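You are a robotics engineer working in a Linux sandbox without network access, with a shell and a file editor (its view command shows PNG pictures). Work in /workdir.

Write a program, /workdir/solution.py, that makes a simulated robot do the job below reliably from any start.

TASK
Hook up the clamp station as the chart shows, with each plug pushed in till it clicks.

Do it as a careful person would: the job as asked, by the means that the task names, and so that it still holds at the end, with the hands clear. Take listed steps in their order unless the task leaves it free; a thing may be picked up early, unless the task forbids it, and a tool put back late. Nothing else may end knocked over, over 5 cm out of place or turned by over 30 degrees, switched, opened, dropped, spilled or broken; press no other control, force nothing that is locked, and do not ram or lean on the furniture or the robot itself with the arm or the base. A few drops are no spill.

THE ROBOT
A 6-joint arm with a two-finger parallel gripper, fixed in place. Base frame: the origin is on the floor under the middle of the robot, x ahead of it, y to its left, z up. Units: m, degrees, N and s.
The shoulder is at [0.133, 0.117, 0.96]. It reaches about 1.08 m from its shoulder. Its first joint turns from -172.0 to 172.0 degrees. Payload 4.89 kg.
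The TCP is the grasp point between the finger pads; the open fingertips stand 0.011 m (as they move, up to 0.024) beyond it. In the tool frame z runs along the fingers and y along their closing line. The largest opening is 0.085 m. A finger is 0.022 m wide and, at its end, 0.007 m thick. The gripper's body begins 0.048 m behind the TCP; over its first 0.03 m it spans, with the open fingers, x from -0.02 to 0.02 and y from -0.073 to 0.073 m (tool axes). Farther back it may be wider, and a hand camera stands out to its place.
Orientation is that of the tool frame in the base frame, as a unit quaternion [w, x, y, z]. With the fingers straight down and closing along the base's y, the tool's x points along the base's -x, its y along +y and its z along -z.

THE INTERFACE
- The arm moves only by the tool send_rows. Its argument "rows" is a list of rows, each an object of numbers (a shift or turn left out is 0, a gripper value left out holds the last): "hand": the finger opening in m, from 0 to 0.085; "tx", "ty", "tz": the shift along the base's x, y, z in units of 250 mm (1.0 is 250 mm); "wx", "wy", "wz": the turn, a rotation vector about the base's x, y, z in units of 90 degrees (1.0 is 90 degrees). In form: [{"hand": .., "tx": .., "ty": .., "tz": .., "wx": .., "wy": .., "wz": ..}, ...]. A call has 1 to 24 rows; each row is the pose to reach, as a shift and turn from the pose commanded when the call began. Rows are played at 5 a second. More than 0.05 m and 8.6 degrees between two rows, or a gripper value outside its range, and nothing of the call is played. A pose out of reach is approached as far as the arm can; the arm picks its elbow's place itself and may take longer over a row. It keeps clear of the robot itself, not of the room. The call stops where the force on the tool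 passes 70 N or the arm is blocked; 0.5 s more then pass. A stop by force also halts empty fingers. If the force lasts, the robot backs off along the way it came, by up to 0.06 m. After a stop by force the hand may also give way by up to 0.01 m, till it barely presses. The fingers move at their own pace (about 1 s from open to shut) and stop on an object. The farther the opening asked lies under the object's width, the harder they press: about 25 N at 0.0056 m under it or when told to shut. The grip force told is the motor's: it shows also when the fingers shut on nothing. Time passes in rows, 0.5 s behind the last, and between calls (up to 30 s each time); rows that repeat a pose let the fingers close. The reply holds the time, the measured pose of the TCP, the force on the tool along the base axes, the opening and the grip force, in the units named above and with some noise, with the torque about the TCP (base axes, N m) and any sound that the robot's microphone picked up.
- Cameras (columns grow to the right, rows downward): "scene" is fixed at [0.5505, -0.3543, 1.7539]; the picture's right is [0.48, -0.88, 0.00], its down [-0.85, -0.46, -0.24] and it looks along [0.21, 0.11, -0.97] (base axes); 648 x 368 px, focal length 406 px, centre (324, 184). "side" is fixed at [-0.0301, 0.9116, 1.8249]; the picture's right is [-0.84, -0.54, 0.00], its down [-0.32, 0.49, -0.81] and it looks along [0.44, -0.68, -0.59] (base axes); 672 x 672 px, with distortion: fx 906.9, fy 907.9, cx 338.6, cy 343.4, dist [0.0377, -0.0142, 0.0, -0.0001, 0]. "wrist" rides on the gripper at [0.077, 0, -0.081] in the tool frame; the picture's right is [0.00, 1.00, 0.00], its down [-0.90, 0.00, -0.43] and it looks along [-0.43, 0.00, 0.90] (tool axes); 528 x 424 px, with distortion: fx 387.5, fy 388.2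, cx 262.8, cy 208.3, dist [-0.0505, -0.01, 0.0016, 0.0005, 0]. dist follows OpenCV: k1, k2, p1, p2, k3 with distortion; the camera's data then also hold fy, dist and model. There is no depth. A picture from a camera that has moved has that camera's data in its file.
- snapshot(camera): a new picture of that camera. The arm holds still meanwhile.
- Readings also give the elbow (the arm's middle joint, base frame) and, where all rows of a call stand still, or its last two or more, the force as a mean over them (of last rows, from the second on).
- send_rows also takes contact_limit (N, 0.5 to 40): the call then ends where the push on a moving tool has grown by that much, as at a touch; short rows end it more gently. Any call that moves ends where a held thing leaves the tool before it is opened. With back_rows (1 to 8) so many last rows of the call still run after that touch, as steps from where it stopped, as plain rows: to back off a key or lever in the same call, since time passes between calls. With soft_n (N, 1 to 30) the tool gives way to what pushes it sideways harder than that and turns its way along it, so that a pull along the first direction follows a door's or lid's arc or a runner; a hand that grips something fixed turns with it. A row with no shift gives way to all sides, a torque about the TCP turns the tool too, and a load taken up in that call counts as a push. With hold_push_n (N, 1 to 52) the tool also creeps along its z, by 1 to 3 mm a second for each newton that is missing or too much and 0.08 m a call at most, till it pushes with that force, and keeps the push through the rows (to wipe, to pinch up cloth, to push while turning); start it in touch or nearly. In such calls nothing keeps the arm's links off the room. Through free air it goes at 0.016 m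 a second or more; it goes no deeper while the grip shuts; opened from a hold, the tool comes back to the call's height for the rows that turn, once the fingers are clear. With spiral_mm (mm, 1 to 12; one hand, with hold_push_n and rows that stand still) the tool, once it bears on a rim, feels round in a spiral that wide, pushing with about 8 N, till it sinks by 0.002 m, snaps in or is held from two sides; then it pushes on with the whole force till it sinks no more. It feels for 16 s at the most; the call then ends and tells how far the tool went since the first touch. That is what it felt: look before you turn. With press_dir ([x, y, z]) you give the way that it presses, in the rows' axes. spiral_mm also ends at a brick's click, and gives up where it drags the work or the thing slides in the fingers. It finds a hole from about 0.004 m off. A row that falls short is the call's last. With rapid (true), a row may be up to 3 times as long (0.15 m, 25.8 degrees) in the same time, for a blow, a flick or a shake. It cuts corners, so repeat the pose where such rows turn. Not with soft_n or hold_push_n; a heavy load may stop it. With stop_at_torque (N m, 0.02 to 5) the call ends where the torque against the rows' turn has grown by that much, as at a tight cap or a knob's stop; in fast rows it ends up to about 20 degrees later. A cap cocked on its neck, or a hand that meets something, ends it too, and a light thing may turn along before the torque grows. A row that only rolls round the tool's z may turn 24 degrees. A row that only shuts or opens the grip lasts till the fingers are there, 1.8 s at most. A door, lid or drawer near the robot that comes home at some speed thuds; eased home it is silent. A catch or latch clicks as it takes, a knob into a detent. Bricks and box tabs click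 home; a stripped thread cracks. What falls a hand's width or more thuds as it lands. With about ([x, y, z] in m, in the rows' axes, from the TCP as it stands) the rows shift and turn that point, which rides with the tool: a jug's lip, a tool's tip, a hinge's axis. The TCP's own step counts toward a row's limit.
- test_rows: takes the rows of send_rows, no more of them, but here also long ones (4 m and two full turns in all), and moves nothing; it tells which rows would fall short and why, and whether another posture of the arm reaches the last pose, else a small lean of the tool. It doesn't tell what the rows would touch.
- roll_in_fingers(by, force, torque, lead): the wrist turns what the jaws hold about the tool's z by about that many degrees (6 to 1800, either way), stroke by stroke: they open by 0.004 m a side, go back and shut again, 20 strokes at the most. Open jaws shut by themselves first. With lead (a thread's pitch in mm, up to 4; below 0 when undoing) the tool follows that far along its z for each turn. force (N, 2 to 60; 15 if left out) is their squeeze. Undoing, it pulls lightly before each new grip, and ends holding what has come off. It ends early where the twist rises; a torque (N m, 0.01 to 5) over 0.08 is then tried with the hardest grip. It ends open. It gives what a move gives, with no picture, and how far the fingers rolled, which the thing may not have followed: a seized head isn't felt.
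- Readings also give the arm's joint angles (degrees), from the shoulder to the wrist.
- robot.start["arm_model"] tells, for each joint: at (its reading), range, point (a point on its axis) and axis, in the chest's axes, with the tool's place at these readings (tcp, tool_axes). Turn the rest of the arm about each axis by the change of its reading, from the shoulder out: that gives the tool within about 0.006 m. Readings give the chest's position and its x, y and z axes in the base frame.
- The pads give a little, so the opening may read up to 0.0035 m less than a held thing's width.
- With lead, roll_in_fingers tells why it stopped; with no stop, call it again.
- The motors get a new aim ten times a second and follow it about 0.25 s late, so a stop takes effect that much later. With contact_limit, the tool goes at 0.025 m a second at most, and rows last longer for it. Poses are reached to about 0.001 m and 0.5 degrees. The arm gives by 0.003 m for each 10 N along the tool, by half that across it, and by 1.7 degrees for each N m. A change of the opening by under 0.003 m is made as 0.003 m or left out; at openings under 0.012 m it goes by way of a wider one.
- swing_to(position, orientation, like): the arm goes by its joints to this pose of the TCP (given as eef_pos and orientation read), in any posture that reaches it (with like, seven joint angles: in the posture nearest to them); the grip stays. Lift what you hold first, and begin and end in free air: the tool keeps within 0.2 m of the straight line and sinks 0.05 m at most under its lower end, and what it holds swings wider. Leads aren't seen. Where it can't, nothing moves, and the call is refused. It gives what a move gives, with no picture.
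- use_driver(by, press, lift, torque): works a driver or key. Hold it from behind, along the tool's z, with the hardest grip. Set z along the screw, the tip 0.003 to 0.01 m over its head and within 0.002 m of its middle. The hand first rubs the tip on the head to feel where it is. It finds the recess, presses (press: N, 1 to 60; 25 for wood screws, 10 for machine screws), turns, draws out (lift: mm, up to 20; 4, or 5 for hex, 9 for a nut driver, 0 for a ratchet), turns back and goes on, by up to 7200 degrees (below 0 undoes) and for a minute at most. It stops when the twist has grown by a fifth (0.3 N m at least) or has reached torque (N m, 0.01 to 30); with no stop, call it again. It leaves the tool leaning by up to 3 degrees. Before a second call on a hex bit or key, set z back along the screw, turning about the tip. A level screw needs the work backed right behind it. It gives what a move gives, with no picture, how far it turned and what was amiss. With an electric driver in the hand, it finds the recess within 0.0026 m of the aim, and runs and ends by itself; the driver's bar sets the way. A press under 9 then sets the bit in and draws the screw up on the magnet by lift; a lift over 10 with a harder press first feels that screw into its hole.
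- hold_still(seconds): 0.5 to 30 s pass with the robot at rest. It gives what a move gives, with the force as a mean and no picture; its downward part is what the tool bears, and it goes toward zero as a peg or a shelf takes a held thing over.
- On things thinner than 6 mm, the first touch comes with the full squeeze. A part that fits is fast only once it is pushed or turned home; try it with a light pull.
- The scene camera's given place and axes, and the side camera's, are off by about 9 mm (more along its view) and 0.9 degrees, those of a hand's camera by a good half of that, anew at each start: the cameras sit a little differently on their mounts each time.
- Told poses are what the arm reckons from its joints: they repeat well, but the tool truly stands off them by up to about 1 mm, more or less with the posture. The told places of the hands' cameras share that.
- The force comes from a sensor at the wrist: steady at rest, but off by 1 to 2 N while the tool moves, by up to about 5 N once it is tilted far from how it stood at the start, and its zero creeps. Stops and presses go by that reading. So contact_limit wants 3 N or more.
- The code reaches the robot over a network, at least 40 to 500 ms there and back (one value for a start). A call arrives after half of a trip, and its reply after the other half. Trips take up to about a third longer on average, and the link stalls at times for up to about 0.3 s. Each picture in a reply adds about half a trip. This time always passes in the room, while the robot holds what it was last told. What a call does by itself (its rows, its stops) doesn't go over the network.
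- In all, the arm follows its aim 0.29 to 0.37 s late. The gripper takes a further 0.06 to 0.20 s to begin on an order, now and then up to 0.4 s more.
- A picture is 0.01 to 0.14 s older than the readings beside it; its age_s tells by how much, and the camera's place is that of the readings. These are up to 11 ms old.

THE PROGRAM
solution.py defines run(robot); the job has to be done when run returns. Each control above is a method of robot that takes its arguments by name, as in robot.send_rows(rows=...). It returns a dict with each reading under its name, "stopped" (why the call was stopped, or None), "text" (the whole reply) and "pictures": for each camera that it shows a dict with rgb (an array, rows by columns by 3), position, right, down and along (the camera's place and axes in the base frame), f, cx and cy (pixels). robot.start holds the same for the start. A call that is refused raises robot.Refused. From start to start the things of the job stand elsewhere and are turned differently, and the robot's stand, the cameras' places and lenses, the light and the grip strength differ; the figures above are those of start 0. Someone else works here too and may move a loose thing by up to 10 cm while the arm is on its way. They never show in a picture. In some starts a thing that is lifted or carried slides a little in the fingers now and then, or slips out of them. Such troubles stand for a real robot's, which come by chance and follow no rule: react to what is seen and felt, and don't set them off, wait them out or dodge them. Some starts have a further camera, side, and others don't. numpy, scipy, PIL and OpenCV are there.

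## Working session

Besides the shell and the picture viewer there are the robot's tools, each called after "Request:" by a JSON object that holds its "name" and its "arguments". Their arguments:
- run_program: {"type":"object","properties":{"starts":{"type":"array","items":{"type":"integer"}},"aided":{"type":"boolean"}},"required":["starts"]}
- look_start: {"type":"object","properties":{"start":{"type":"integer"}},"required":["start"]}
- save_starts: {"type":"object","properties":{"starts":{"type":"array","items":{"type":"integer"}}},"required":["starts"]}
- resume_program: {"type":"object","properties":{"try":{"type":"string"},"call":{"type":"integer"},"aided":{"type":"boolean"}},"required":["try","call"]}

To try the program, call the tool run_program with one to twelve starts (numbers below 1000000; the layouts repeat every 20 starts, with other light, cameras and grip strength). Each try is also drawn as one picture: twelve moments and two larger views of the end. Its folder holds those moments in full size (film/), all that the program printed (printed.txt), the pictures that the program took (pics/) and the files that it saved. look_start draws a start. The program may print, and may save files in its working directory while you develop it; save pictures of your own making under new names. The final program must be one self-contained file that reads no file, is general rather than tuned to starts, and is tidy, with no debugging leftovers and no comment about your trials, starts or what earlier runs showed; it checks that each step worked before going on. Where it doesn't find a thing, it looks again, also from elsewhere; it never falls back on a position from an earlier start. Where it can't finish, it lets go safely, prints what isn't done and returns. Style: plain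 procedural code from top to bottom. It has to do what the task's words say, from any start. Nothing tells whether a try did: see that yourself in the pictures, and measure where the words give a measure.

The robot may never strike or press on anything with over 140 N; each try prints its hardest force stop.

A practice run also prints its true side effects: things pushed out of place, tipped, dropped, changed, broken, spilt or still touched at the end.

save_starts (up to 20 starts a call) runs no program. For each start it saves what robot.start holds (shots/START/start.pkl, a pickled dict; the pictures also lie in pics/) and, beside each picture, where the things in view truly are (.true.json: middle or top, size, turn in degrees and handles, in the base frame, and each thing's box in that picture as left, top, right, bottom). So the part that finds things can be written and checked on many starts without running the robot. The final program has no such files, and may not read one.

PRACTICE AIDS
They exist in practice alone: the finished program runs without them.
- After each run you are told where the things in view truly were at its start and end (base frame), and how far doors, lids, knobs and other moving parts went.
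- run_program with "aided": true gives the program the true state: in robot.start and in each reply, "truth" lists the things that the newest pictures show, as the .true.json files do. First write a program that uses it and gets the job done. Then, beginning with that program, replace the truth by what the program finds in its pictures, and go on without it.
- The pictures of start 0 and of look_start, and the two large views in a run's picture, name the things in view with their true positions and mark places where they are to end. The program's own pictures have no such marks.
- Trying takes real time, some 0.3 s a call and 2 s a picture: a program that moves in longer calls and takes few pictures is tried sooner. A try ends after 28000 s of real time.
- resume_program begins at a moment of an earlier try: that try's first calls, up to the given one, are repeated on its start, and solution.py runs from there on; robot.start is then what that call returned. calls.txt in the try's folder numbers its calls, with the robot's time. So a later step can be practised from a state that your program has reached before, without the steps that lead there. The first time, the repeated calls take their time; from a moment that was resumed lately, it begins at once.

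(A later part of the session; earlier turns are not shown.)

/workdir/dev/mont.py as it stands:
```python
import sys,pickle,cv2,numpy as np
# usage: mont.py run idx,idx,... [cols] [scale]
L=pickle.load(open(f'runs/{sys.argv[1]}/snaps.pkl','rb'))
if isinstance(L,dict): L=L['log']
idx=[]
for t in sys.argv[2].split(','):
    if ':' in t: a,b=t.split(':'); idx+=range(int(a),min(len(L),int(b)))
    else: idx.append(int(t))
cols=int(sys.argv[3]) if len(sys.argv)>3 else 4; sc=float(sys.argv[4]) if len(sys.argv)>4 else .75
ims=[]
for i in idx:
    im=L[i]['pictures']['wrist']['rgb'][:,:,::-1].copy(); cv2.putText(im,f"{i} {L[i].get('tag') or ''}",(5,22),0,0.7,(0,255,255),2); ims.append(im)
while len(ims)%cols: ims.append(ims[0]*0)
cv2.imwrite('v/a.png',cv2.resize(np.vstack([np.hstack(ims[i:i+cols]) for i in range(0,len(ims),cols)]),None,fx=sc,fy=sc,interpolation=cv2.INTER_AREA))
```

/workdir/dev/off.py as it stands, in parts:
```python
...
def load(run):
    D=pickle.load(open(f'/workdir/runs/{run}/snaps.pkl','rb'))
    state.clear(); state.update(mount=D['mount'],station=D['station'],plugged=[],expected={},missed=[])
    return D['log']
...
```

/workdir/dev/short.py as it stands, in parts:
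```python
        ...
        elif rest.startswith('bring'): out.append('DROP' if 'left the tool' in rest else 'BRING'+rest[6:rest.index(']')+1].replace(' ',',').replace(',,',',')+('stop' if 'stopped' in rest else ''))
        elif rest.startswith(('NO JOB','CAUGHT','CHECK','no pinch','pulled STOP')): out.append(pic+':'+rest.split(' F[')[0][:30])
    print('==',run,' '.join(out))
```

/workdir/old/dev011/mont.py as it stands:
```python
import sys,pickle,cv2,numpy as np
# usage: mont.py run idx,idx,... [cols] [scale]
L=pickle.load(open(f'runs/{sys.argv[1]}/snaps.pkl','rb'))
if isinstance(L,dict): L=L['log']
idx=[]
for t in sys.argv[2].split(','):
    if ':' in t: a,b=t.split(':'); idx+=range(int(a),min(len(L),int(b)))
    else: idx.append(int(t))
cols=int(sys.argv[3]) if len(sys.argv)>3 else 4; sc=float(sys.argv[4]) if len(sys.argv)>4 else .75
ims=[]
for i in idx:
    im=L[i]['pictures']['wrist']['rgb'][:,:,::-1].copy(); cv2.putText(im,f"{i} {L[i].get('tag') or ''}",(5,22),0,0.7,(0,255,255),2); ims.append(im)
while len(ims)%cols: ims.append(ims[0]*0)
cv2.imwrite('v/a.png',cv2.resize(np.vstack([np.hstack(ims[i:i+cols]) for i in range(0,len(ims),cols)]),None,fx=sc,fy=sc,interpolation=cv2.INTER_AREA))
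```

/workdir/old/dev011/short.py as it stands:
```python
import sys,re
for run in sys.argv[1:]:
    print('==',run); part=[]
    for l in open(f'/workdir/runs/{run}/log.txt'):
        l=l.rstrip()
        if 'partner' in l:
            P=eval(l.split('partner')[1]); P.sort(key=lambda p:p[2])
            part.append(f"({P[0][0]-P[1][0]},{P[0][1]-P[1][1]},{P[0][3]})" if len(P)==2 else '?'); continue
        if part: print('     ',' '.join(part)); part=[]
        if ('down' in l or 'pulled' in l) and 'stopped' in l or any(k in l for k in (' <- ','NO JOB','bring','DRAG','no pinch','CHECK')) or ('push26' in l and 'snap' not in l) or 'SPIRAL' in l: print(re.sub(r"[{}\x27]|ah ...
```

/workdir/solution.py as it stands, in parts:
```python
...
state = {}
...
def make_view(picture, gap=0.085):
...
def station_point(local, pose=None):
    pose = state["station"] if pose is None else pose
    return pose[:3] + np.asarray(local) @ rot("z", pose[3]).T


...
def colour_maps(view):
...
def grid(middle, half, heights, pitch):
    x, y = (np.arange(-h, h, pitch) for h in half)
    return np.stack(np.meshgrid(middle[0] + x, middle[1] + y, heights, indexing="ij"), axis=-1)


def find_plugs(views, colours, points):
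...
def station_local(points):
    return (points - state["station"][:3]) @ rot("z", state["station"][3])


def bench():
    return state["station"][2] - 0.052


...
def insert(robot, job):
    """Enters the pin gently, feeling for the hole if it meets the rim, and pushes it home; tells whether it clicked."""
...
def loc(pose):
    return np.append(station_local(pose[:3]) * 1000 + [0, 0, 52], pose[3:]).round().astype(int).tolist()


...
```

Request:
{"name": "run_program", "arguments": {"starts": [24,26,28,30,39,41,29,31,32,44,46,37]}}

```text
start 24: the program ran to its end; ended at 1804 s after 912 calls; force stops 0; side effects: none; picture: runs/014_start24/film.png
truly, at the start (base frame, m): blue hose middle [0.75, 0.141, 0.744]; blue plug middle [0.856, 0.148, 0.748], turned -106.0 degrees; blue plug middle [0.836, 0.079, 0.748], turned -106.0 degrees; red hose middle [0.66, -0.01, 0.744]; red plug middle [0.767, -0.015, 0.748], turned -112.0 degrees; red plug middle [0.74, -0.082, 0.748], turned -112.0 degrees; grey lead middle [0.714, -0.216, 0.747]; grey plug middle [0.797, -0.149, 0.748], turned -71.0 degrees; grey plug middle [0.818, -0.218, 0.748], turned -69.0 degrees; yellow lead middle [0.692, -0.302, 0.745]; yellow plug middle [0.795, -0.282, 0.749], turned -101.0 degrees; yellow plug middle [0.784, -0.358, 0.748], turned -99.0 degrees; green lead middle [0.64, -0.397, 0.743]; green plug middle [0.743, -0.419, 0.748], turned -121.0 degrees; green plug middle [0.705, -0.48, 0.748], turned -121.0 degrees
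truly, at the end (base frame, m): blue hose middle [0.77, -0.007, 0.78]; blue plug middle [0.87, 0.032, 0.792], turned -90.0 degrees; blue plug middle [0.87, -0.048, 0.792], turned -90.0 degrees; red hose middle [0.777, -0.008, 0.781]; red plug middle [0.87, 0.078, 0.792], turned -90.0 degrees; red plug middle [0.87, -0.094, 0.792], turned -90.0 degrees; grey lead middle [0.789, -0.225, 0.777]; grey plug middle [0.868, -0.141, 0.792], turned -89.0 degrees; grey plug middle [0.871, -0.215, 0.749], turned -47.0 degrees; yellow lead middle [0.798, -0.304, 0.779]; yellow plug middle [0.869, -0.395, 0.792], turned -90.0 degrees; yellow plug middle [0.868, -0.229, 0.791], turned -89.0 degrees; green lead middle [0.774, -0.391, 0.776]; green plug middle [0.868, -0.321, 0.792], turned -90.0 degrees; green plug middle [0.869, -0.46, 0.792], turned -90.0 degrees
Not done: grey plug into BOX 2
cpu 68 pics 305 time 1803.4

start 26: the program ran to its end; ended at 1866 s after 1115 calls; force stops 1, the hardest at 70 N; side effects: none; picture: runs/014_start26/film.png
truly, at the start (base frame, m): blue hose middle [0.54, 0.17, 0.744]; blue plug middle [0.646, 0.184, 0.748], turned -102.0 degrees; blue plug middle [0.631, 0.114, 0.748], turned -102.0 degrees; red hose middle [0.582, -0.112, 0.746]; red plug middle [0.68, -0.073, 0.748], turned -89.0 degrees; red plug middle [0.686, -0.144, 0.748], turned -89.0 degrees; grey lead middle [0.582, -0.145, 0.744]; grey plug middle [0.681, -0.109, 0.748], turned -90.0 degrees; grey plug middle [0.681, -0.181, 0.748], turned -90.0 degrees; yellow lead middle [0.542, -0.311, 0.747]; yellow plug middle [0.622, -0.228, 0.748], turned -59.0 degrees; yellow plug middle [0.638, -0.304, 0.748], turned -61.0 degrees; green lead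 middle [0.555, -0.399, 0.745]; green plug middle [0.642, -0.366, 0.749], turned -95.0 degrees; green plug middle [0.666, -0.43, 0.748], turned -90.0 degrees
truly, at the end (base frame, m): blue hose middle [0.621, 0.044, 0.78]; blue plug middle [0.72, 0.082, 0.792], turned -90.0 degrees; blue plug middle [0.72, 0.002, 0.792], turned -90.0 degrees; red hose middle [0.627, 0.043, 0.781]; red plug middle [0.72, 0.128, 0.792], turned -89.0 degrees; red plug middle [0.72, -0.044, 0.792], turned -90.0 degrees; grey lead middle [0.626, -0.156, 0.767]; grey plug middle [0.718, -0.091, 0.792], turned -90.0 degrees; grey plug middle [0.718, -0.224, 0.791], turned -92.0 degrees; yellow lead middle [0.668, -0.261, 0.785]; yellow plug middle [0.718, -0.345, 0.792], turned -90.0 degrees; yellow plug middle [0.716, -0.181, 0.792], turned -87.0 degrees; green lead middle [0.632, -0.328, 0.766]; green plug middle [0.718, -0.271, 0.792], turned -90.0 degrees; green plug middle [0.718, -0.41, 0.792], turned -90.0 degrees
Not done: yellow plug into BOX 1
cpu 83 pics 377 time 1865.6

start 28: the program ran to its end; ended at 591 s after 367 calls; force stops 0; side effects: none; picture: runs/014_start28/film.png
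truly, at the start (base frame, m): blue hose middle [0.492, 0.055, 0.745]; blue plug middle [0.58, 0.116, 0.748], turned -75.0 degrees; blue plug middle [0.599, 0.038, 0.749], turned -79.0 degrees; red hose middle [0.582, 0.055, 0.744]; red plug middle [0.683, 0.09, 0.748], turned -91.0 degrees; red plug middle [0.682, 0.017, 0.748], turned -91.0 degrees; grey lead middle [0.544, -0.084, 0.744]; grey plug middle [0.64, -0.04, 0.748], turned -85.0 degrees; grey plug middle [0.646, -0.111, 0.748], turned -85.0 degrees; yellow lead middle [0.557, -0.217, 0.744]; yellow plug middle [0.653, -0.174, 0.748], turned -86.0 degrees; yellow plug middle [0.658, -0.246, 0.748], turned -86.0 degrees; green lead middle [0.585, -0.36, 0.744]; green plug middle [0.689, -0.344, 0.748], turned -102.0 degrees; green plug middle [0.675, -0.415, 0.748], turned -102.0 degrees
truly, at the end (base frame, m): blue hose middle [0.62, 0.092, 0.783]; blue plug middle [0.72, 0.132, 0.792], turned -90.0 degrees; blue plug middle [0.72, 0.052, 0.792], turned -90.0 degrees; red hose middle [0.627, 0.091, 0.779]; red plug middle [0.72, 0.177, 0.792], turned -89.0 degrees; red plug middle [0.72, 0.006, 0.792], turned -90.0 degrees; grey lead middle [0.624, -0.108, 0.776]; grey plug middle [0.718, -0.041, 0.792], turned -90.0 degrees; grey plug middle [0.718, -0.175, 0.792], turned -90.0 degrees; yellow lead middle [0.626, -0.213, 0.779]; yellow plug middle [0.718, -0.129, 0.792], turned -90.0 degrees; yellow plug middle [0.718, -0.295, 0.792], turned -91.0 degrees; green lead middle [0.641, -0.282, 0.781]; green plug middle [0.718, -0.36, 0.792], turned -90.0 degrees; green plug middle [0.718, -0.221, 0.792], turned -90.0 degrees
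Done: all ten plugs are home.
cpu 18 pics 118 time 590.8

start 30: the program ran to its end; ended at 628 s after 375 calls; force stops 0; side effects: none; picture: runs/014_start30/film.png
truly, at the start (base frame, m): blue hose middle [0.684, 0.136, 0.744]; blue plug middle [0.784, 0.174, 0.748], turned -89.0 degrees; blue plug middle [0.785, 0.102, 0.748], turned -89.0 degrees; red hose middle [0.614, 0.003, 0.744]; red plug middle [0.72, -0.005, 0.748], turned -114.0 degrees; red plug middle [0.691, -0.07, 0.748], turned -114.0 degrees; grey lead middle [0.627, -0.141, 0.744]; grey plug middle [0.731, -0.129, 0.748], turned -103.0 degrees; grey plug middle [0.715, -0.199, 0.748], turned -103.0 degrees; yellow lead middle [0.644, -0.33, 0.746]; yellow plug middle [0.718, -0.256, 0.748], turned -64.0 degrees; yellow plug middle [0.746, -0.313, 0.749], turned -63.0 degrees; green lead middle [0.679, -0.386, 0.744]; green plug middle [0.784, -0.39, 0.748], turned -112.0 degrees; green plug middle [0.758, -0.456, 0.748], turned -112.0 degrees
truly, at the end (base frame, m): blue hose middle [0.721, 0.044, 0.779]; blue plug middle [0.82, 0.082, 0.792], turned -90.0 degrees; blue plug middle [0.82, 0.002, 0.792], turned -90.0 degrees; red hose middle [0.727, 0.042, 0.781]; red plug middle [0.82, 0.128, 0.792], turned -89.0 degrees; red plug middle [0.82, -0.044, 0.792], turned -91.0 degrees; grey lead middle [0.725, -0.159, 0.774]; grey plug middle [0.818, -0.091, 0.792], turned -90.0 degrees; grey plug middle [0.818, -0.225, 0.792], turned -90.0 degrees; yellow lead middle [0.726, -0.263, 0.778]; yellow plug middle [0.818, -0.179, 0.792], turned -90.0 degrees; yellow plug middle [0.818, -0.345, 0.791], turned -91.0 degrees; green lead middle [0.741, -0.332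, 0.779]; green plug middle [0.818, -0.41, 0.792], turned -90.0 degrees; green plug middle [0.818, -0.271, 0.792], turned -90.0 degrees; station chart middle [1.068, -0.236, 0.873], turned -90.0 degrees
Done: all ten plugs are home.
cpu 17 pics 119 time 627.7

start 39: the program ran to its end; ended at 959 s after 516 calls; force stops 0; side effects: none; picture: runs/014_start39/film.png
truly, at the start (base frame, m): blue hose middle [0.612, 0.132, 0.744]; blue plug middle [0.718, 0.121, 0.748], turned -116.0 degrees; blue plug middle [0.687, 0.056, 0.748], turned -116.0 degrees; red hose middle [0.634, -0.073, 0.744]; red plug middle [0.73, -0.026, 0.748], turned -84.0 degrees; red plug middle [0.738, -0.097, 0.748], turned -83.0 degrees; grey lead middle [0.618, -0.3, 0.744]; grey plug middle [0.715, -0.261, 0.748], turned -88.0 degrees; grey plug middle [0.718, -0.333, 0.748], turned -88.0 degrees; yellow lead middle [0.697, -0.293, 0.748]; yellow plug middle [0.794, -0.269, 0.748], turned -94.0 degrees; yellow plug middle [0.789, -0.341, 0.748], turned -94.0 degrees; green lead middle [0.685, -0.44, 0.744]; green plug middle [0.79, -0.43, 0.748], turned -105.0 degrees; green plug middle [0.772, -0.5, 0.748], turned -105.0 degrees
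truly, at the end (base frame, m): blue hose middle [0.72, -0.006, 0.78]; blue plug middle [0.82, 0.032, 0.792], turned -90.0 degrees; blue plug middle [0.82, -0.048, 0.792], turned -90.0 degrees; red hose middle [0.726, -0.008, 0.781]; red plug middle [0.82, 0.078, 0.792], turned -89.0 degrees; red plug middle [0.82, -0.094, 0.792], turned -91.0 degrees; grey lead middle [0.724, -0.206, 0.776]; grey plug middle [0.818, -0.141, 0.792], turned -90.0 degrees; grey plug middle [0.818, -0.275, 0.792], turned -90.0 degrees; yellow lead middle [0.729, -0.31, 0.781]; yellow plug middle [0.818, -0.229, 0.792], turned -90.0 degrees; yellow plug middle [0.818, -0.395, 0.792], turned -91.0 degrees; green lead middle [0.724, -0.391, 0.777]; green plug middle [0.818, -0.321, 0.792], turned -90.0 degrees; green plug middle [0.818, -0.46, 0.792], turned -90.0 degrees
Done: all ten plugs are home.
cpu 32 pics 166 time 958.1

start 41: the program ran to its end; ended at 648 s after 339 calls; force stops 0; side effects: none; picture: runs/014_start41/film.png
truly, at the start (base frame, m): blue hose middle [0.643, 0.154, 0.744]; blue plug middle [0.718, 0.229, 0.748], turned -65.0 degrees; blue plug middle [0.749, 0.164, 0.748], turned -65.0 degrees; red hose middle [0.61, -0.018, 0.746]; red plug middle [0.683, 0.059, 0.748], turned -63.0 degrees; red plug middle [0.714, 0.003, 0.749], turned -60.0 degrees; grey lead middle [0.635, -0.064, 0.744]; grey plug middle [0.739, -0.082, 0.748], turned -120.0 degrees; grey plug middle [0.703, -0.144, 0.748], turned -120.0 degrees; yellow lead middle [0.679, -0.227, 0.744]; yellow plug middle [0.778, -0.194, 0.748], turned -91.0 degrees; yellow plug middle [0.778, -0.262, 0.748], turned -90.0 degrees; green lead middle [0.628, -0.325,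 0.744]; green plug middle [0.729, -0.335, 0.748], turned -115.0 degrees; green plug middle [0.712, -0.387, 0.748], turned -108.0 degrees
truly, at the end (base frame, m): blue hose middle [0.72, 0.093, 0.781]; blue plug middle [0.82, 0.132, 0.792], turned -90.0 degrees; blue plug middle [0.82, 0.052, 0.792], turned -90.0 degrees; red hose middle [0.726, 0.091, 0.782]; red plug middle [0.82, 0.177, 0.792], turned -88.0 degrees; red plug middle [0.82, 0.006, 0.792], turned -90.0 degrees; grey lead middle [0.724, -0.108, 0.775]; grey plug middle [0.818, -0.041, 0.792], turned -90.0 degrees; grey plug middle [0.818, -0.175, 0.792], turned -90.0 degrees; yellow lead middle [0.726, -0.213, 0.781]; yellow plug middle [0.818, -0.129, 0.792], turned -90.0 degrees; yellow plug middle [0.818, -0.295, 0.793], turned -90.0 degrees; green lead middle [0.739, -0.285, 0.777]; green plug middle [0.818, -0.36, 0.792], turned -90.0 degrees; green plug middle [0.818, -0.221, 0.792], turned -90.0 degrees
Done: all ten plugs are home.
cpu 14 pics 107 time 647.0

start 29: the program ran to its end; ended at 642 s after 401 calls; force stops 0; side effects: none; picture: runs/014_start29/film.png
truly, at the start (base frame, m): blue hose middle [0.46, 0.168, 0.744]; blue plug middle [0.562, 0.138, 0.748], turned -126.0 degrees; blue plug middle [0.52, 0.08, 0.748], turned -126.0 degrees; red hose middle [0.522, -0.004, 0.744]; red plug middle [0.627, 0.015, 0.748], turned -99.0 degrees; red plug middle [0.616, -0.056, 0.748], turned -99.0 degrees; grey lead middle [0.508, -0.193, 0.744]; grey plug middle [0.578, -0.118, 0.748], turned -63.0 degrees; grey plug middle [0.615, -0.179, 0.748], turned -64.0 degrees; yellow lead middle [0.518, -0.304, 0.744]; yellow plug middle [0.616, -0.256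, 0.748], turned -82.0 degrees; yellow plug middle [0.617, -0.328, 0.748], turned -83.0 degrees; green lead middle [0.508, -0.44, 0.744]; green plug middle [0.605, -0.398, 0.748], turned -87.0 degrees; green plug middle [0.609, -0.47, 0.748], turned -86.0 degrees
truly, at the end (base frame, m): blue hose middle [0.571, 0.044, 0.779]; blue plug middle [0.67, 0.082, 0.792], turned -90.0 degrees; blue plug middle [0.67, 0.002, 0.792], turned -90.0 degrees; red hose middle [0.577, 0.043, 0.779]; red plug middle [0.67, 0.128, 0.792], turned -89.0 degrees; red plug middle [0.669, -0.043, 0.792], turned -92.0 degrees; grey lead middle [0.574, -0.159, 0.777]; grey plug middle [0.668, -0.091, 0.793], turned -89.0 degrees; grey plug middle [0.668, -0.225, 0.792], turned -90.0 degrees; yellow lead middle [0.576, -0.263, 0.78]; yellow plug middle [0.668, -0.179, 0.792], turned -90.0 degrees; yellow plug middle [0.668, -0.345, 0.792], turned -90.0 degrees; green lead middle [0.589, -0.335, 0.779]; green plug middle [0.668, -0.41, 0.792], turned -90.0 degrees; green plug middle [0.668, -0.271, 0.792], turned -90.0 degrees
Done: all ten plugs are home.
cpu 19 pics 127 time 641.8

start 31: the program ran to its end; ended at 1184 s after 937 calls; force stops 0; side effects: none; picture: runs/014_start31/film.png
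truly, at the start (base frame, m): blue hose middle [0.504, 0.073, 0.738]; blue plug middle [0.587, 0.14, 0.749], turned -71.0 degrees; blue plug middle [0.61, 0.071, 0.748], turned -71.0 degrees; red hose middle [0.58, -0.057, 0.744]; red plug middle [0.662, 0.012, 0.748], turned -70.0 degrees; red plug middle [0.687, -0.056, 0.748], turned -70.0 degrees; grey lead middle [0.626, -0.177, 0.744]; grey plug middle [0.722, -0.134, 0.748], turned -86.0 degrees; grey plug middle [0.727, -0.206, 0.748], turned -86.0 degrees; yellow lead middle [0.62, -0.324, 0.744]; yellow plug middle [0.701, -0.257, 0.748], turned -71.0 degrees; yellow plug middle [0.725, -0.325, 0.748], turned -71.0 degrees; green lead middle [0.614, -0.489, 0.744]; green plug middle [0.691, -0.417, 0.748], turned -67.0 degrees; green plug middle [0.719, -0.484, 0.748], turned -67.0 degrees
truly, at the end (base frame, m): blue hose middle [0.67, 0.038, 0.781]; blue plug middle [0.77, 0.082, 0.792], turned -90.0 degrees; blue plug middle [0.77, 0.002, 0.792], turned -90.0 degrees; red hose middle [0.677, 0.043, 0.777]; red plug middle [0.77, 0.128, 0.792], turned -90.0 degrees; red plug middle [0.77, -0.043, 0.792], turned -92.0 degrees; grey lead middle [0.672, -0.214, 0.744]; grey plug middle [0.697, -0.119, 0.749], turned -35.0 degrees; grey plug middle [0.728, -0.131, 0.749], turned -23.0 degrees; yellow lead middle [0.676, -0.262, 0.78]; yellow plug middle [0.768, -0.179, 0.793], turned -89.0 degrees; yellow plug middle [0.768, -0.345, 0.792], turned -90.0 degrees; green lead middle [0.688, -0.336, 0.778]; green plug middle [0.768, -0.41, 0.792], turned -90.0 degrees; green plug middle [0.769, -0.271, 0.792], turned -90.0 degrees
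Not done: grey plug into VALVE COIL, grey plug into BOX 2
cpu 44 pics 404 time 1184.3

start 32: the program ran to its end; ended at 666 s after 372 calls; force stops 0; side effects: none; picture: runs/014_start32/film.png
truly, at the start (base frame, m): blue hose middle [0.66, 0.008, 0.744]; blue plug middle [0.751, 0.063, 0.748], turned -79.0 degrees; blue plug middle [0.765, -0.008, 0.748], turned -79.0 degrees; red hose middle [0.688, -0.131, 0.744]; red plug middle [0.791, -0.099, 0.748], turned -92.0 degrees; red plug middle [0.788, -0.171, 0.748], turned -92.0 degrees; grey lead middle [0.632, -0.256, 0.744]; grey plug middle [0.728, -0.213, 0.748], turned -86.0 degrees; grey plug middle [0.733, -0.285, 0.748], turned -86.0 degrees; yellow lead middle [0.661, -0.398, 0.744]; yellow plug middle [0.755, -0.348, 0.748], turned -80.0 degrees; yellow plug middle [0.763, -0.418, 0.748], turned -82.0 degrees; green lead middle [0.621, -0.527, 0.744]; green plug middle [0.735, -0.491, 0.748], turned -92.0 degrees; green plug middle [0.686, -0.63, 0.748], turned -130.0 degrees
truly, at the end (base frame, m): blue hose middle [0.72, -0.057, 0.781]; blue plug middle [0.82, -0.018, 0.792], turned -90.0 degrees; blue plug middle [0.82, -0.098, 0.792], turned -90.0 degrees; red hose middle [0.727, -0.058, 0.781]; red plug middle [0.82, 0.028, 0.792], turned -90.0 degrees; red plug middle [0.82, -0.144, 0.792], turned -91.0 degrees; grey lead middle [0.724, -0.257, 0.775]; grey plug middle [0.818, -0.191, 0.792], turned -90.0 degrees; grey plug middle [0.818, -0.325, 0.792], turned -90.0 degrees; yellow lead middle [0.726, -0.363, 0.779]; yellow plug middle [0.818, -0.279, 0.792], turned -90.0 degrees; yellow plug middle [0.818, -0.445, 0.792], turned -90.0 degrees;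 green lead middle [0.724, -0.44, 0.777]; green plug middle [0.818, -0.371, 0.792], turned -90.0 degrees; green plug middle [0.818, -0.51, 0.792], turned -90.0 degrees
Done: all ten plugs are home.
cpu 18 pics 119 time 665.0

start 44: the program ran to its end; ended at 1094 s after 642 calls; force stops 0; side effects: none; picture: runs/014_start44/film.png
truly, at the start (base frame, m): blue hose middle [0.75, 0.141, 0.744]; blue plug middle [0.856, 0.148, 0.748], turned -106.0 degrees; blue plug middle [0.836, 0.079, 0.748], turned -106.0 degrees; red hose middle [0.66, -0.01, 0.744]; red plug middle [0.767, -0.015, 0.748], turned -112.0 degrees; red plug middle [0.74, -0.082, 0.748], turned -112.0 degrees; grey lead middle [0.714, -0.216, 0.747]; grey plug middle [0.797, -0.149, 0.748], turned -71.0 degrees; grey plug middle [0.818, -0.218, 0.748], turned -69.0 degrees; yellow lead middle [0.692, -0.302, 0.745]; yellow plug middle [0.795, -0.282, 0.749], turned -101.0 degrees; yellow plug middle [0.784, -0.358, 0.748], turned -99.0 degrees; green lead middle [0.64, -0.397, 0.743]; green plug middle [0.743, -0.419, 0.748], turned -121.0 degrees; green plug middle [0.705, -0.48, 0.748], turned -121.0 degrees
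truly, at the end (base frame, m): blue hose middle [0.771, -0.007, 0.779]; blue plug middle [0.87, 0.032, 0.792], turned -90.0 degrees; blue plug middle [0.87, -0.048, 0.792], turned -90.0 degrees; red hose middle [0.777, -0.009, 0.78]; red plug middle [0.87, 0.078, 0.792], turned -89.0 degrees; red plug middle [0.87, -0.094, 0.792], turned -90.0 degrees; grey lead middle [0.774, -0.214, 0.777]; grey plug middle [0.868, -0.141, 0.792], turned -89.0 degrees; grey plug middle [0.868, -0.275, 0.792], turned -90.0 degrees; yellow lead middle [0.777, -0.314, 0.774]; yellow plug middle [0.868, -0.229, 0.792], turned -90.0 degrees; yellow plug middle [0.868, -0.395, 0.792], turned -90.0 degrees; green lead middle [0.787, -0.383, 0.776]; green plug middle [0.868, -0.46, 0.792], turned -90.0 degrees; green plug middle [0.868, -0.321, 0.793], turned -90.0 degrees
Done: all ten plugs are home.
cpu 37 pics 210 time 1093.4

start 46: the program ran to its end; ended at 766 s after 447 calls; force stops 0; side effects: none; picture: runs/014_start46/film.png
truly, at the start (base frame, m): blue hose middle [0.54, 0.17, 0.744]; blue plug middle [0.646, 0.184, 0.748], turned -102.0 degrees; blue plug middle [0.631, 0.114, 0.748], turned -102.0 degrees; red hose middle [0.582, -0.112, 0.746]; red plug middle [0.68, -0.073, 0.748], turned -89.0 degrees; red plug middle [0.686, -0.144, 0.748], turned -89.0 degrees; grey lead middle [0.582, -0.145, 0.744]; grey plug middle [0.681, -0.109, 0.748], turned -90.0 degrees; grey plug middle [0.681, -0.181, 0.748], turned -90.0 degrees; yellow lead middle [0.542, -0.311, 0.747]; yellow plug middle [0.622, -0.228, 0.748], turned -59.0 degrees; yellow plug middle [0.638, -0.304, 0.748], turned -61.0 degrees; green lead middle [0.555, -0.399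, 0.745]; green plug middle [0.642, -0.366, 0.749], turned -95.0 degrees; green plug middle [0.666, -0.43, 0.748], turned -90.0 degrees
truly, at the end (base frame, m): blue hose middle [0.621, 0.044, 0.779]; blue plug middle [0.72, 0.082, 0.792], turned -90.0 degrees; blue plug middle [0.72, 0.002, 0.792], turned -90.0 degrees; red hose middle [0.627, 0.043, 0.78]; red plug middle [0.72, 0.128, 0.792], turned -89.0 degrees; red plug middle [0.72, -0.044, 0.792], turned -91.0 degrees; grey lead middle [0.628, -0.157, 0.766]; grey plug middle [0.718, -0.091, 0.792], turned -90.0 degrees; grey plug middle [0.718, -0.225, 0.792], turned -90.0 degrees; yellow lead middle [0.632, -0.263, 0.78]; yellow plug middle [0.718, -0.345, 0.792], turned -90.0 degrees; yellow plug middle [0.718, -0.179, 0.792], turned -91.0 degrees; green lead middle [0.622, -0.336, 0.791]; green plug middle [0.718, -0.271, 0.792], turned -90.0 degrees; green plug middle [0.718, -0.41, 0.792], turned -90.0 degrees
Done: all ten plugs are home.
cpu 21 pics 145 time 765.9

start 37: the program ran to its end; ended at 642 s after 382 calls; force stops 0; side effects: none; picture: runs/014_start37/film.png
truly, at the start (base frame, m): blue hose middle [0.506, 0.059, 0.744]; blue plug middle [0.61, 0.081, 0.748], turned -98.0 degrees; blue plug middle [0.601, 0.01, 0.748], turned -97.0 degrees; red hose middle [0.501, -0.075, 0.744]; red plug middle [0.608, -0.068, 0.748], turned -106.0 degrees; red plug middle [0.588, -0.137, 0.748], turned -106.0 degrees; grey lead middle [0.533, -0.207, 0.744]; grey plug middle [0.638, -0.212, 0.748], turned -113.0 degrees; grey plug middle [0.61, -0.279, 0.748], turned -113.0 degrees; yellow lead middle [0.532, -0.34, 0.744]; yellow plug middle [0.638, -0.342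, 0.748], turned -111.0 degrees; yellow plug middle [0.612, -0.409, 0.748], turned -111.0 degrees; green lead middle [0.515, -0.543, 0.744]; green plug middle [0.61, -0.497, 0.748], turned -84.0 degrees; green plug middle [0.617, -0.569, 0.748], turned -84.0 degrees
truly, at the end (base frame, m): blue hose middle [0.621, -0.056, 0.779]; blue plug middle [0.72, -0.018, 0.792], turned -91.0 degrees; blue plug middle [0.72, -0.098, 0.792], turned -90.0 degrees; red hose middle [0.627, -0.059, 0.78]; red plug middle [0.72, 0.027, 0.792], turned -89.0 degrees; red plug middle [0.72, -0.144, 0.792], turned -91.0 degrees; grey lead middle [0.624, -0.257, 0.774]; grey plug middle [0.718, -0.191, 0.792], turned -90.0 degrees; grey plug middle [0.718, -0.325, 0.792], turned -90.0 degrees; yellow lead middle [0.627, -0.364, 0.776]; yellow plug middle [0.718, -0.279, 0.792], turned -89.0 degrees; yellow plug middle [0.718, -0.445, 0.792], turned -90.0 degrees; green lead middle [0.634, -0.433, 0.795]; green plug middle [0.718, -0.51, 0.792], turned -91.0 degrees; green plug middle [0.718, -0.371, 0.792], turned -90.0 degrees
Done: all ten plugs are home.
cpu 16 pics 121 time 642.2
```

```bash
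cd /workdir; cp solution.py old/sol014.py; sed -i "s/'no pinch','pulled STOP'/'no pinch','pulled STOP','LINKED','no upper'/" dev/short.py; python dev/short.py $(cd runs; ls -d 014_*); grep -h offset runs/014_*/log.txt
```

```text
== 014_start24 15:B(-152,196,-22) 23:SHUT(-28,282,15) 32:OPEN(-36,425,-16) 40:A(-28,264,13)c3 54:LINKED yellow 54:COIL(-94,124,19) 67:ASIDE yellow [-114,-69,9,-37,-1] to -0.099 cost 0.0 total 0.2 77:ASIDE yellow [-73,-97,9,-27,0] to -0.127 cost 0.0 total 0.2 83:2(-25,51,22)c4 DOWN[,0.3,-0.3,11.2] 88:DRAG grey at[-141,31to[-206,99 c15.6 94:DRAG grey at[-172,86to[-212,67 c17.2 100:2(-99,50,-20)c17 DOWN[-2.9,1.8,14.,] 105:DRAG grey at[-172,77to[-212,40 c20.4 DOWN[-0.3,0.1,3.,] 106:no pinch 110:DRAG grey at[-186,84to[-197,32 c25.6 DOWN[-0.2,0.,,3.1] 111:no pinch 115:2(-97,53,-19)c31 DOWN[-4.1,1.6,14.6] 120:2(-95,55,-18)c42 DOWN[-2.9,1.2,14.2] 125:2(-94,56,-18)c43 DOWN[-2.9,1.8,14.2] 130:1(-150,-19,-29)c5 138:DRAG yellow at[-101,74to[-108,110 c33.7 144:DRAG yellow at[-108,104to[-114,87 c19.4 150:DRAG yellow at[-114,87to[-116,82 c29.3 156:F1(-52,84,-2)c20 DOWN[-2.8,-0.5,8.5] 161:DRAG yellow at[-111,84to[-113,-28 c38.6 167:F1(-77,-2,-48)c29 DOWN[-0.3,0.8,13.2] 172:F1(-77,-2,-48)c35 DOWN[-0.7,0.5,12.9] 182:K1(-185,-202,-31) 190:3(-50,-104,12)c3 210:DRAG grey at[-150,41to[-157,59 c28.5 216:DRAG grey at[-158,59to[-165,82 c26.9 222:DRAG grey at[-159,73to[-165,80 c24.5 228:DRAG grey at[-85,82to[-117,99 c33.8 DOWN[-0.4,0.2,3.3] 229:no pinch 238:DRAG yellow at[-121,76to[-130,110 c31.5 244:DRAG yellow at[-122,90to[-128,80 c34.4 250:DRAG yellow at[-130,78to[-136,75 c39.4 256:DRAG yellow at[-139,74to[-140,116 c38.4 262:F1(-53,76,-3)c36 DOWN[-5.5,0.2,11.1] 267:F1(-39,77,-7)c12 DOWN[-1.,-1.,,6.6] 272:F1(-36,76,-5)c26
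== 014_start26 15:SHUT(-62,152,1) 28:B(-112,161,-64) 37:OPEN(-96,411,-12) 45:A(-38,233,-6)c3 54:2(-60,46,-9) sp 67:COIL(-85,168,47)c6 sp 81:LINKED green 81:F1(-118,-6,30)c9 94:ASIDE green [-79,-204,8,-2,-1] to -0.239 cost 0.0 total 0.2 104:ASIDE green [-70,-238,9,-2,0] to -0.268 cost 0.0 total 0.2 110:DRAG yellow at[-105,-130to[-115,-222 c19.3 116:1(-62,-231,-13)c14 124:K1(-138,-149,-70) sp 137:DRAG green at[-126,-26to[-153,-108 c24.8 143:DRAG green at[-131,-28to[-133,-72 c11.7 144:pulled STOP [0.8 5.7 0. ] 149:DRAG green at[-126,-32to[-127,-74 c12.1 150:pulled STOP [ 0.8 21.5 -0.6] 155:DRAG green at[-128,-34to[-129,-77 c11.9 156:pulled STOP [ 1.  23.6 -0.8] 161:3(-83,-31,-3,z33)c35 NOSNAP-1.9 169:3(-54,-30,14,z33)c28 GRIP0.0 175:3(-55,-28,14,z31)c34 slide1.0/-2.0/0.55 NOSNAP-2.2 183:3(-48,-30,12,z26)c30 slide-3.0/5.0/0.52 NOSNAP-8.1 191:3(-46,-31,10,z24)c34 slide-1.7/-2.0/0.51 SP!12.3 199:3(-41,-32,10,z22)c43 GRIP0.0 217:CHECK failed BOX 1 221:1(-25,44,5,z52) NOSNAP-1.8 229:DRAG green at[-103,-34to[-106,-143 c25.4 230:pulled STOP [ 1.2 67.9 -0.3] 240:DRAG green at[-99,-46to[-103,-151 c24.7 241:pulled STOP [ 3.4 82.6  0.7] 251:DRAG green at[-104,-44to[-106,-154 c26.1 252:pulled STOP [ 1.6 88.   0.3] 262:3(-59,-39,9,z35)c16 GRIP0.0 268:DRAG green at[-106,-45to[-109,-145 c25.2 269:pulled STOP [ 1.4 70.6  0.5] 279:3(-61,-35,15,z31)c22 GRIP0.0 285:3(-58,-33,13,z26)c35 slide-1.5/4.0/0.61 NOSNAP-5.0 293:3(-44,-28,25,z23)c36 GRIP0.0 299:3(-48,-25,22,z16)c42 GRIP0.0035 317:CHECK failed BOX 1 317:CHECK failed SENSOR F1 321:F1(-24,-119,-2,z52) NOSNAP-1.3 329:1(-26,46,0,z52) NOSNAP0.3 337:DRAG green at[-100,-40to[-104,-48 c17.8 343:DRAG green at[-97,-45to[-102,-49 c17.6 349:DRAG green at[-94,-48to[-100,-50 c17.9 355:DRAG green at[-94,-49to[-99,-50 c18.0 361:3(-79,-15,69,z50) slide-0.7/-1.0/0.69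 377:CHECK failed BOX 1
== 014_start28 20:B(-60,193,-1) 28:SHUT(-46,294,20) 37:OPEN(-157,320,37) 45:A(-49,229,-9,z13) 54:COIL(-101,135,5) 62:2(-60,42,-16) 71:F1(-82,-71,4) sp 79:DRAG yellow at[-113,-23to[-121,-53 c4.0 85:1(-76,-35,21) 94:K1(-51,-168,-12) 102:3(-45,-242,3)
== 014_start29 15:B(-76,170,-10) SP!7.4 NOSNAP3.6 23:B(-27,180,0,z51) 31:DRAG red at[-83,218to[-125,250 c5.7 37:SHUT(-28,265,10) 46:OPEN(-128,367,-36) 54:A(-58,207,-22)c9 sp 63:2(-75,42,26) 71:COIL(-25,61,0) sp 80:F1(-73,-105,7) 88:1(-61,-28,22)c4 sp 97:K1(-86,-174,3) 105:DRAG green at[-75,-227to[-101,-260 c3.8 111:3(-42,-289,-27) sp
== 014_start30 15:B(-150,158,-24) 23:SHUT(-27,222,-14)c4 32:OPEN(-58,399,1) 40:A(-27,270,16)c6 49:2(-126,28,-13) 57:COIL(-81,114,30) DROP 63:COIL(-24,98,19) 72:F1(-94,-91,27) 80:DRAG yellow at[-97,-88to[-133,-55 c6.9 86:1(-41,-58,-1) 95:K1(-56,-162,-21)c9 sp 103:3(-45,-245,1)
== 014_start31 15:B(-105,167,20) 23:SHUT(-27,212,-19)c10 32:A(-193,347,46)c9 45:OPEN(-179,366,83) slide8.5/-10.0/0.67 NOSNAP-4.4 53:OPEN(-34,290,-14,z14) 70:NO JOB grey 78:DRAG grey at[-210,28to[-123,-42 c2.3 89:NO JOB grey 110:NO JOB grey 131:NO JOB grey 149:F1(-65,-102,19) 157:DRAG yellow at[-150,-64to[-188,-30 c4.5 163:1(-86,-41,23)c16 sp 172:K1(-99,-194,23) 180:3(-45,-262,-11) 205:NO JOB grey 230:NO JOB grey 251:NO JOB grey 276:NO JOB grey 309:NO JOB grey 330:NO JOB grey 355:NO JOB grey 380:NO JOB grey
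== 014_start32 15:B(-55,154,-2) 23:SHUT(-28,264,8) 32:OPEN(-91,387,11) 40:A(-29,249,6) 49:COIL(-113,112,4) 57:DRAG grey at[-76,92to[-100,58 c3.8 63:2(-24,20,-23) 72:F1(-78,-94,8) 80:1(-69,-23,26)c3 89:K1(-154,-301,-39) sp 97:DRAG green at[-133,-128to[-172,-73 c12.4 103:3(-99,-56,46)
== 014_start37 15:B(-153,190,-16) 23:SHUT(-28,268,11) 32:OPEN(-132,407,-8) sp 40:A(-27,267,14)c4 49:COIL(-102,115,-23) 57:2(-87,11,-39) 66:F1(-128,-82,-21) sp 74:1(-83,-15,36)c5 83:K1(-130,-173,6) SP!3.3 NOSNAP3.3 91:K1(-27,-185,-1,z50) 99:DRAG green at[-107,-137to[-146,-238 c39.5 105:3(-83,-134,86)c7 BRING[2.6,2.3,0.,] slide0.8/-1.0/0.61
== 014_start39 15:B(-104,177,6) 23:SHUT(-28,271,10) 32:OPEN(-123,399,-26) 40:DRAG blue at[-68,267to[-97,235 c4.9 46:A(-38,226,-9)c3 60:ASIDE yellow [-51,-65,9,-4,0] to -0.174 cost 0.0 total 1.6 75:ASIDE yellow [-53,-16,9,32,0] to -0.189 cost 0.0 total 4.6 BRING[,0.4,-0.7,16.5]stop BRING[,0.3,-0.4,13.5]stop 81:COIL(-125,-55,-24) 94:2(-137,-43,-71) 102:DRAG yellow at[-150,-145to[-194,-104 c7.1 108:F1(-105,-138,-11)c15 DOWN[-0.5,-0.6,13.1] 113:DRAG yellow at[-143,-151to[-160,-179 c3.8 119:F1(-106,-165,8)c13 sp 127:DRAG yellow at[-63,-97to[-150,-41 c13.0 133:1(-112,-17,45) 142:K1(-85,-219,-14) 150:3(-79,-79,34)c5 slide-0.2/1.0/0.56
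== 014_start41 15:B(-128,174,30) 23:SHUT(-28,270,10) sp 32:OPEN(-123,401,25) 40:A(-28,263,12)c3 49:2(-137,34,-30) 57:COIL(-70,104,27) 66:F1(-64,-87,0) sp 74:1(-59,-20,18)c8 83:K1(-112,-157,-25) 91:3(-41,-244,-4)
== 014_start44 15:B(-152,196,-22) 23:SHUT(-28,258,8) 32:OPEN(-36,425,-16) 40:A(-26,280,22)c12 54:LINKED yellow 54:COIL(-93,124,19) 67:ASIDE yellow [-113,-70,9,-34,0] to -0.100 cost 0.0 total 0.2 73:2(-25,25,5)c7 DOWN[-2.6,-0.8,13.,] 82:ASIDE yellow [-70,-96,8,-28,-1] to -0.126 cost 0.0 total 0.2 88:DRAG grey at[-143,25to[-174,70 c16.6 94:2(-58,19,-17)c11 DOWN[-1.1,1.,14.2] 99:DRAG grey at[-167,60to[-180,57 c16.4 105:2(-75,27,-18)c18 DOWN[-3.8,1.2,14.1] 110:DRAG grey at[-182,72to[-191,67 c7.3 116:2(-88,37,-21)c17 DOWN[-3.7,1.1,14.4] 121:DRAG grey at[-191,90to[-208,79 c13.9 127:2(-102,53,-32)c20 DOWN[-2.8,1.8,12.8] 132:DRAG yellow at[-175,21to[-181,100 c5.3 138:F1(-134,82,-16)c7 151:DRAG yellow at[-80,46to[-92,-44 c6.3 157:1(-35,2,21) 166:K1(-147,-141,-31) 174:3(-120,-315,-52) sp 194:2(-116,-22,-53)
== 014_start46 15:SHUT(-62,152,1) 28:B(-99,166,-57) 37:OPEN(-96,411,-12) 45:A(-28,259,9) 54:2(-62,47,-13) 62:COIL(-69,132,33) SP!3.7 NOSNAP3.6 70:COIL(-28,131,4,z52) 83:LINKED green 83:F1(-118,-6,31)c9 101:ASIDE green [-76,-201,8,-11,-2] to -0.252 cost 0.0 total 0.2 107:1(-125,-32,85) slide0.5/-4.0/0.42 115:ASIDE green [-109,-181,8,-51,-1] to -0.245 cost 0.0 total 0.2 121:K1(-94,-206,-40) 129:3(-32,-93,-30)c11 SP!5.8
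[10|20] offset [ 0.25 -0.2   0.75  0.2   0.1  -0.25  1.05  0.2 ]
[10|20] offset [-0.45 -0.05 -0.85 -0.55 -0.7   0.05 -1.05 -0.65]
[10|20] offset [1.   0.1  1.3  1.   0.75 0.15 1.2  0.8 ]
[10|20] offset [ 0.55 -0.3   0.7   0.05  0.25 -0.3   0.75  0.25]
[10|20] offset [-0.35 -0.55  0.05 -0.05 -0.2  -0.2   0.   -0.45]
[10|20] offset [ 0.6   0.    0.7   0.5   0.55 -0.35  0.75  0.15]
[10|20] offset [0.75 1.3  0.6  0.85 1.15 1.15 0.7  0.95]
[10|20] offset [2.5  2.45 1.9  2.65 2.4  2.4  1.9  2.35]
[10|20] offset [ 0.    0.8  -0.35  0.1   0.65  0.75 -0.3   0.15]
[10|20] offset [ 0.85  0.2   1.3   1.    0.45 -0.1   1.3   0.75]
[10|20] offset [ 0.3   1.05  0.    1.    0.4   1.05 -0.3   0.65]
[10|20] offset [1.3  0.85 1.3  1.1  1.   1.1  1.2  1.2 ]
```

```bash
cd /workdir; sed -n '/^\[53|/,/^\[149|/p' runs/014_start31/log.txt | cut -c1-200 | tail -22; python dev/mont.py 014_start31 57:69 4 0.72
```

```text
[53|157]   plug blue [-34, 290, 14, -14, -15] sc 1.25 cost 0.0 path 20 
[53|157] CLAMP OPEN <- blue [-34, 290, 14, -14, -15] {'cost': 0.0, 'total': 0.166, 'lean': 15.0, 'ahead': 0.0, 'gap': 0.034, 'side': -0.0}
[54|160]   hover sc 1.00 e 1.00 d [ 0.1 -0.1  0.  -0.1  0.4] err None
[54|162]   down [-0.  -0.3 -0.1] F[0.4, 0.3, 0.7] gap 0.0344
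[55|164]   grip F[0.2, 0.6, 0.5] gap 0.0164 inhand None
[56|170]   slide -0.5 tilt -1.0 match 0.85 inhand None
[56|172]   push7 short 9.6 off [0.2 0.8] F[-3.0, -0.6, -1.3] gap 0.0164
[56|173]   push26 short -0.9 off [0.  0.3] F[-1.0, 0.6, -0.2] gap 0.0164 heard=snap stopped=stopped in row 18: the force on the tool changed by as much 
[57|174]   done inhand None []
[70|203] NO JOB grey
[78|219] DRAG grey -> False at [-210, 28, 5] to [-123, -42, 38] turn 57 cost 2.3
[79|223]   down [-0.  -0.3 -1.2] F[0.8, 0.7, 2.4] gap 0.0164
[89|250] NO JOB grey
[110|292] NO JOB grey
[131|334] NO JOB grey
[149|370]   plug yellow [-65, -102, 8, 19, -1] sc 1.24 cost 0.0 path 20 
```

View /workdir/v/a.png

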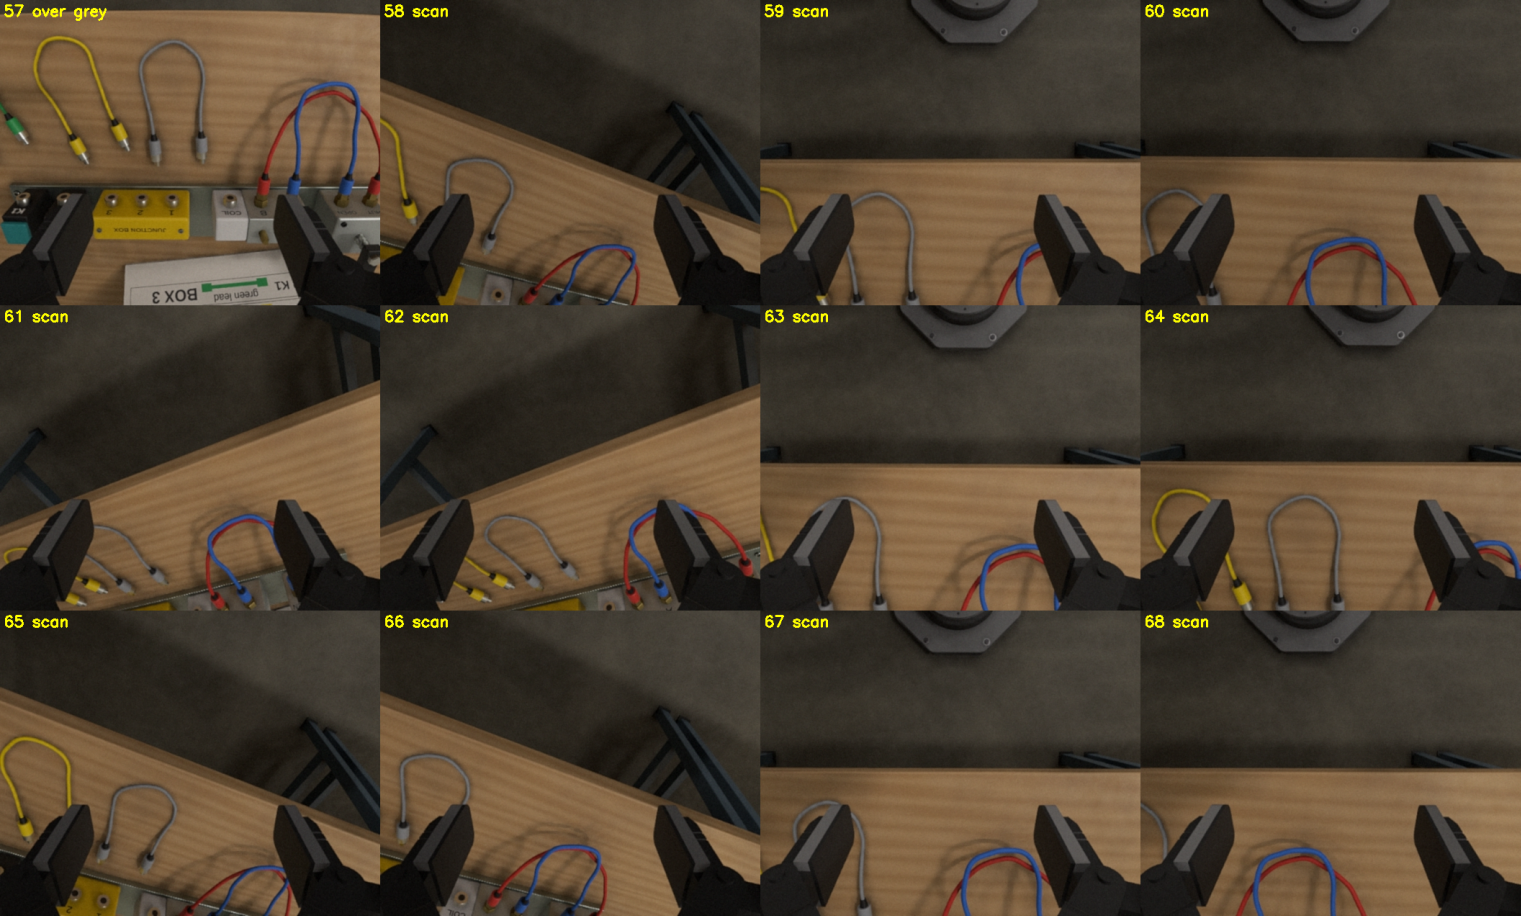

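```bash
cd /workdir; cat > dev/t8.py <<'EOF'
import sys,pickle,glob,re,numpy as np
sys.path.insert(0,'/workdir')
from solution import *
np.set_printoptions(suppress=True,precision=2,linewidth=200)
ims=[]
for a in sys.argv[1:]:
    run,i=a.split(':'); i=int(i)
    D=pickle.load(open('runs/'+run+'/snaps.pkl','rb')); L=D['log']; state.update(mount=D['mount'],station=D['station'])
    def V(r): state.update(p=r['p'],R=r['R']); return make_view(r['pictures']['wrist'],r['gap'])
    v=[V(r) for r in L[i-3:i+1]][-1]; colour=L[i]['tag'].split()[1]
    y=station_local(v['C'])[1]
    points = grid(station_point([-0.14, y, 0]), (0.15, 0.24), [bench() + 0.0085], 0.003)
    for p in find_plugs([v],[colour],points): print(a,loc(p['pose']),round(p['score'],2))
    m=colour_maps(v); ims.append(np.hstack([np.clip(v['rgb'][:,:,::-1],0,255),np.dstack([m[colour],m[colour],m['dark']])*255]))
cv2.imwrite('v/a.png',np.vstack(ims))
EOF
grep -n "NO JOB" runs/012_start10/log.txt; python - <<'EOF'
import pickle
for run in ('012_start10','014_start31'):
    L=pickle.load(open(f'/workdir/runs/{run}/snaps.pkl','rb'))['log']
    print([i for i,r in enumerate(L) if r['tag']=='over grey'])
EOF
python dev/t8.py 014_start31:57 012_start10:44
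```

```text
53:[72|213] NO JOB grey
[50, 63, 77]
[57, 80, 101, 122, 196, 217, 242, 263, 300, 321, 342, 367]
014_start31:57 [-266, 128, 8, 91, 0] 0.75
014_start31:57 [-266, 248, 8, -65, 0] 0.74
014_start31:57 [-269, 305, 8, 4, 0] 0.74Traceback (most recent call last):
  File "/workdir/dev/t8.py", line 10, in <module>
    v=[V(r) for r in L[i-3:i+1]][-1]; colour=L[i]['tag'].split()[1]
                                             ~~~~~~~~~~~~~~~~~~~^^^
IndexError: list index out of range
```

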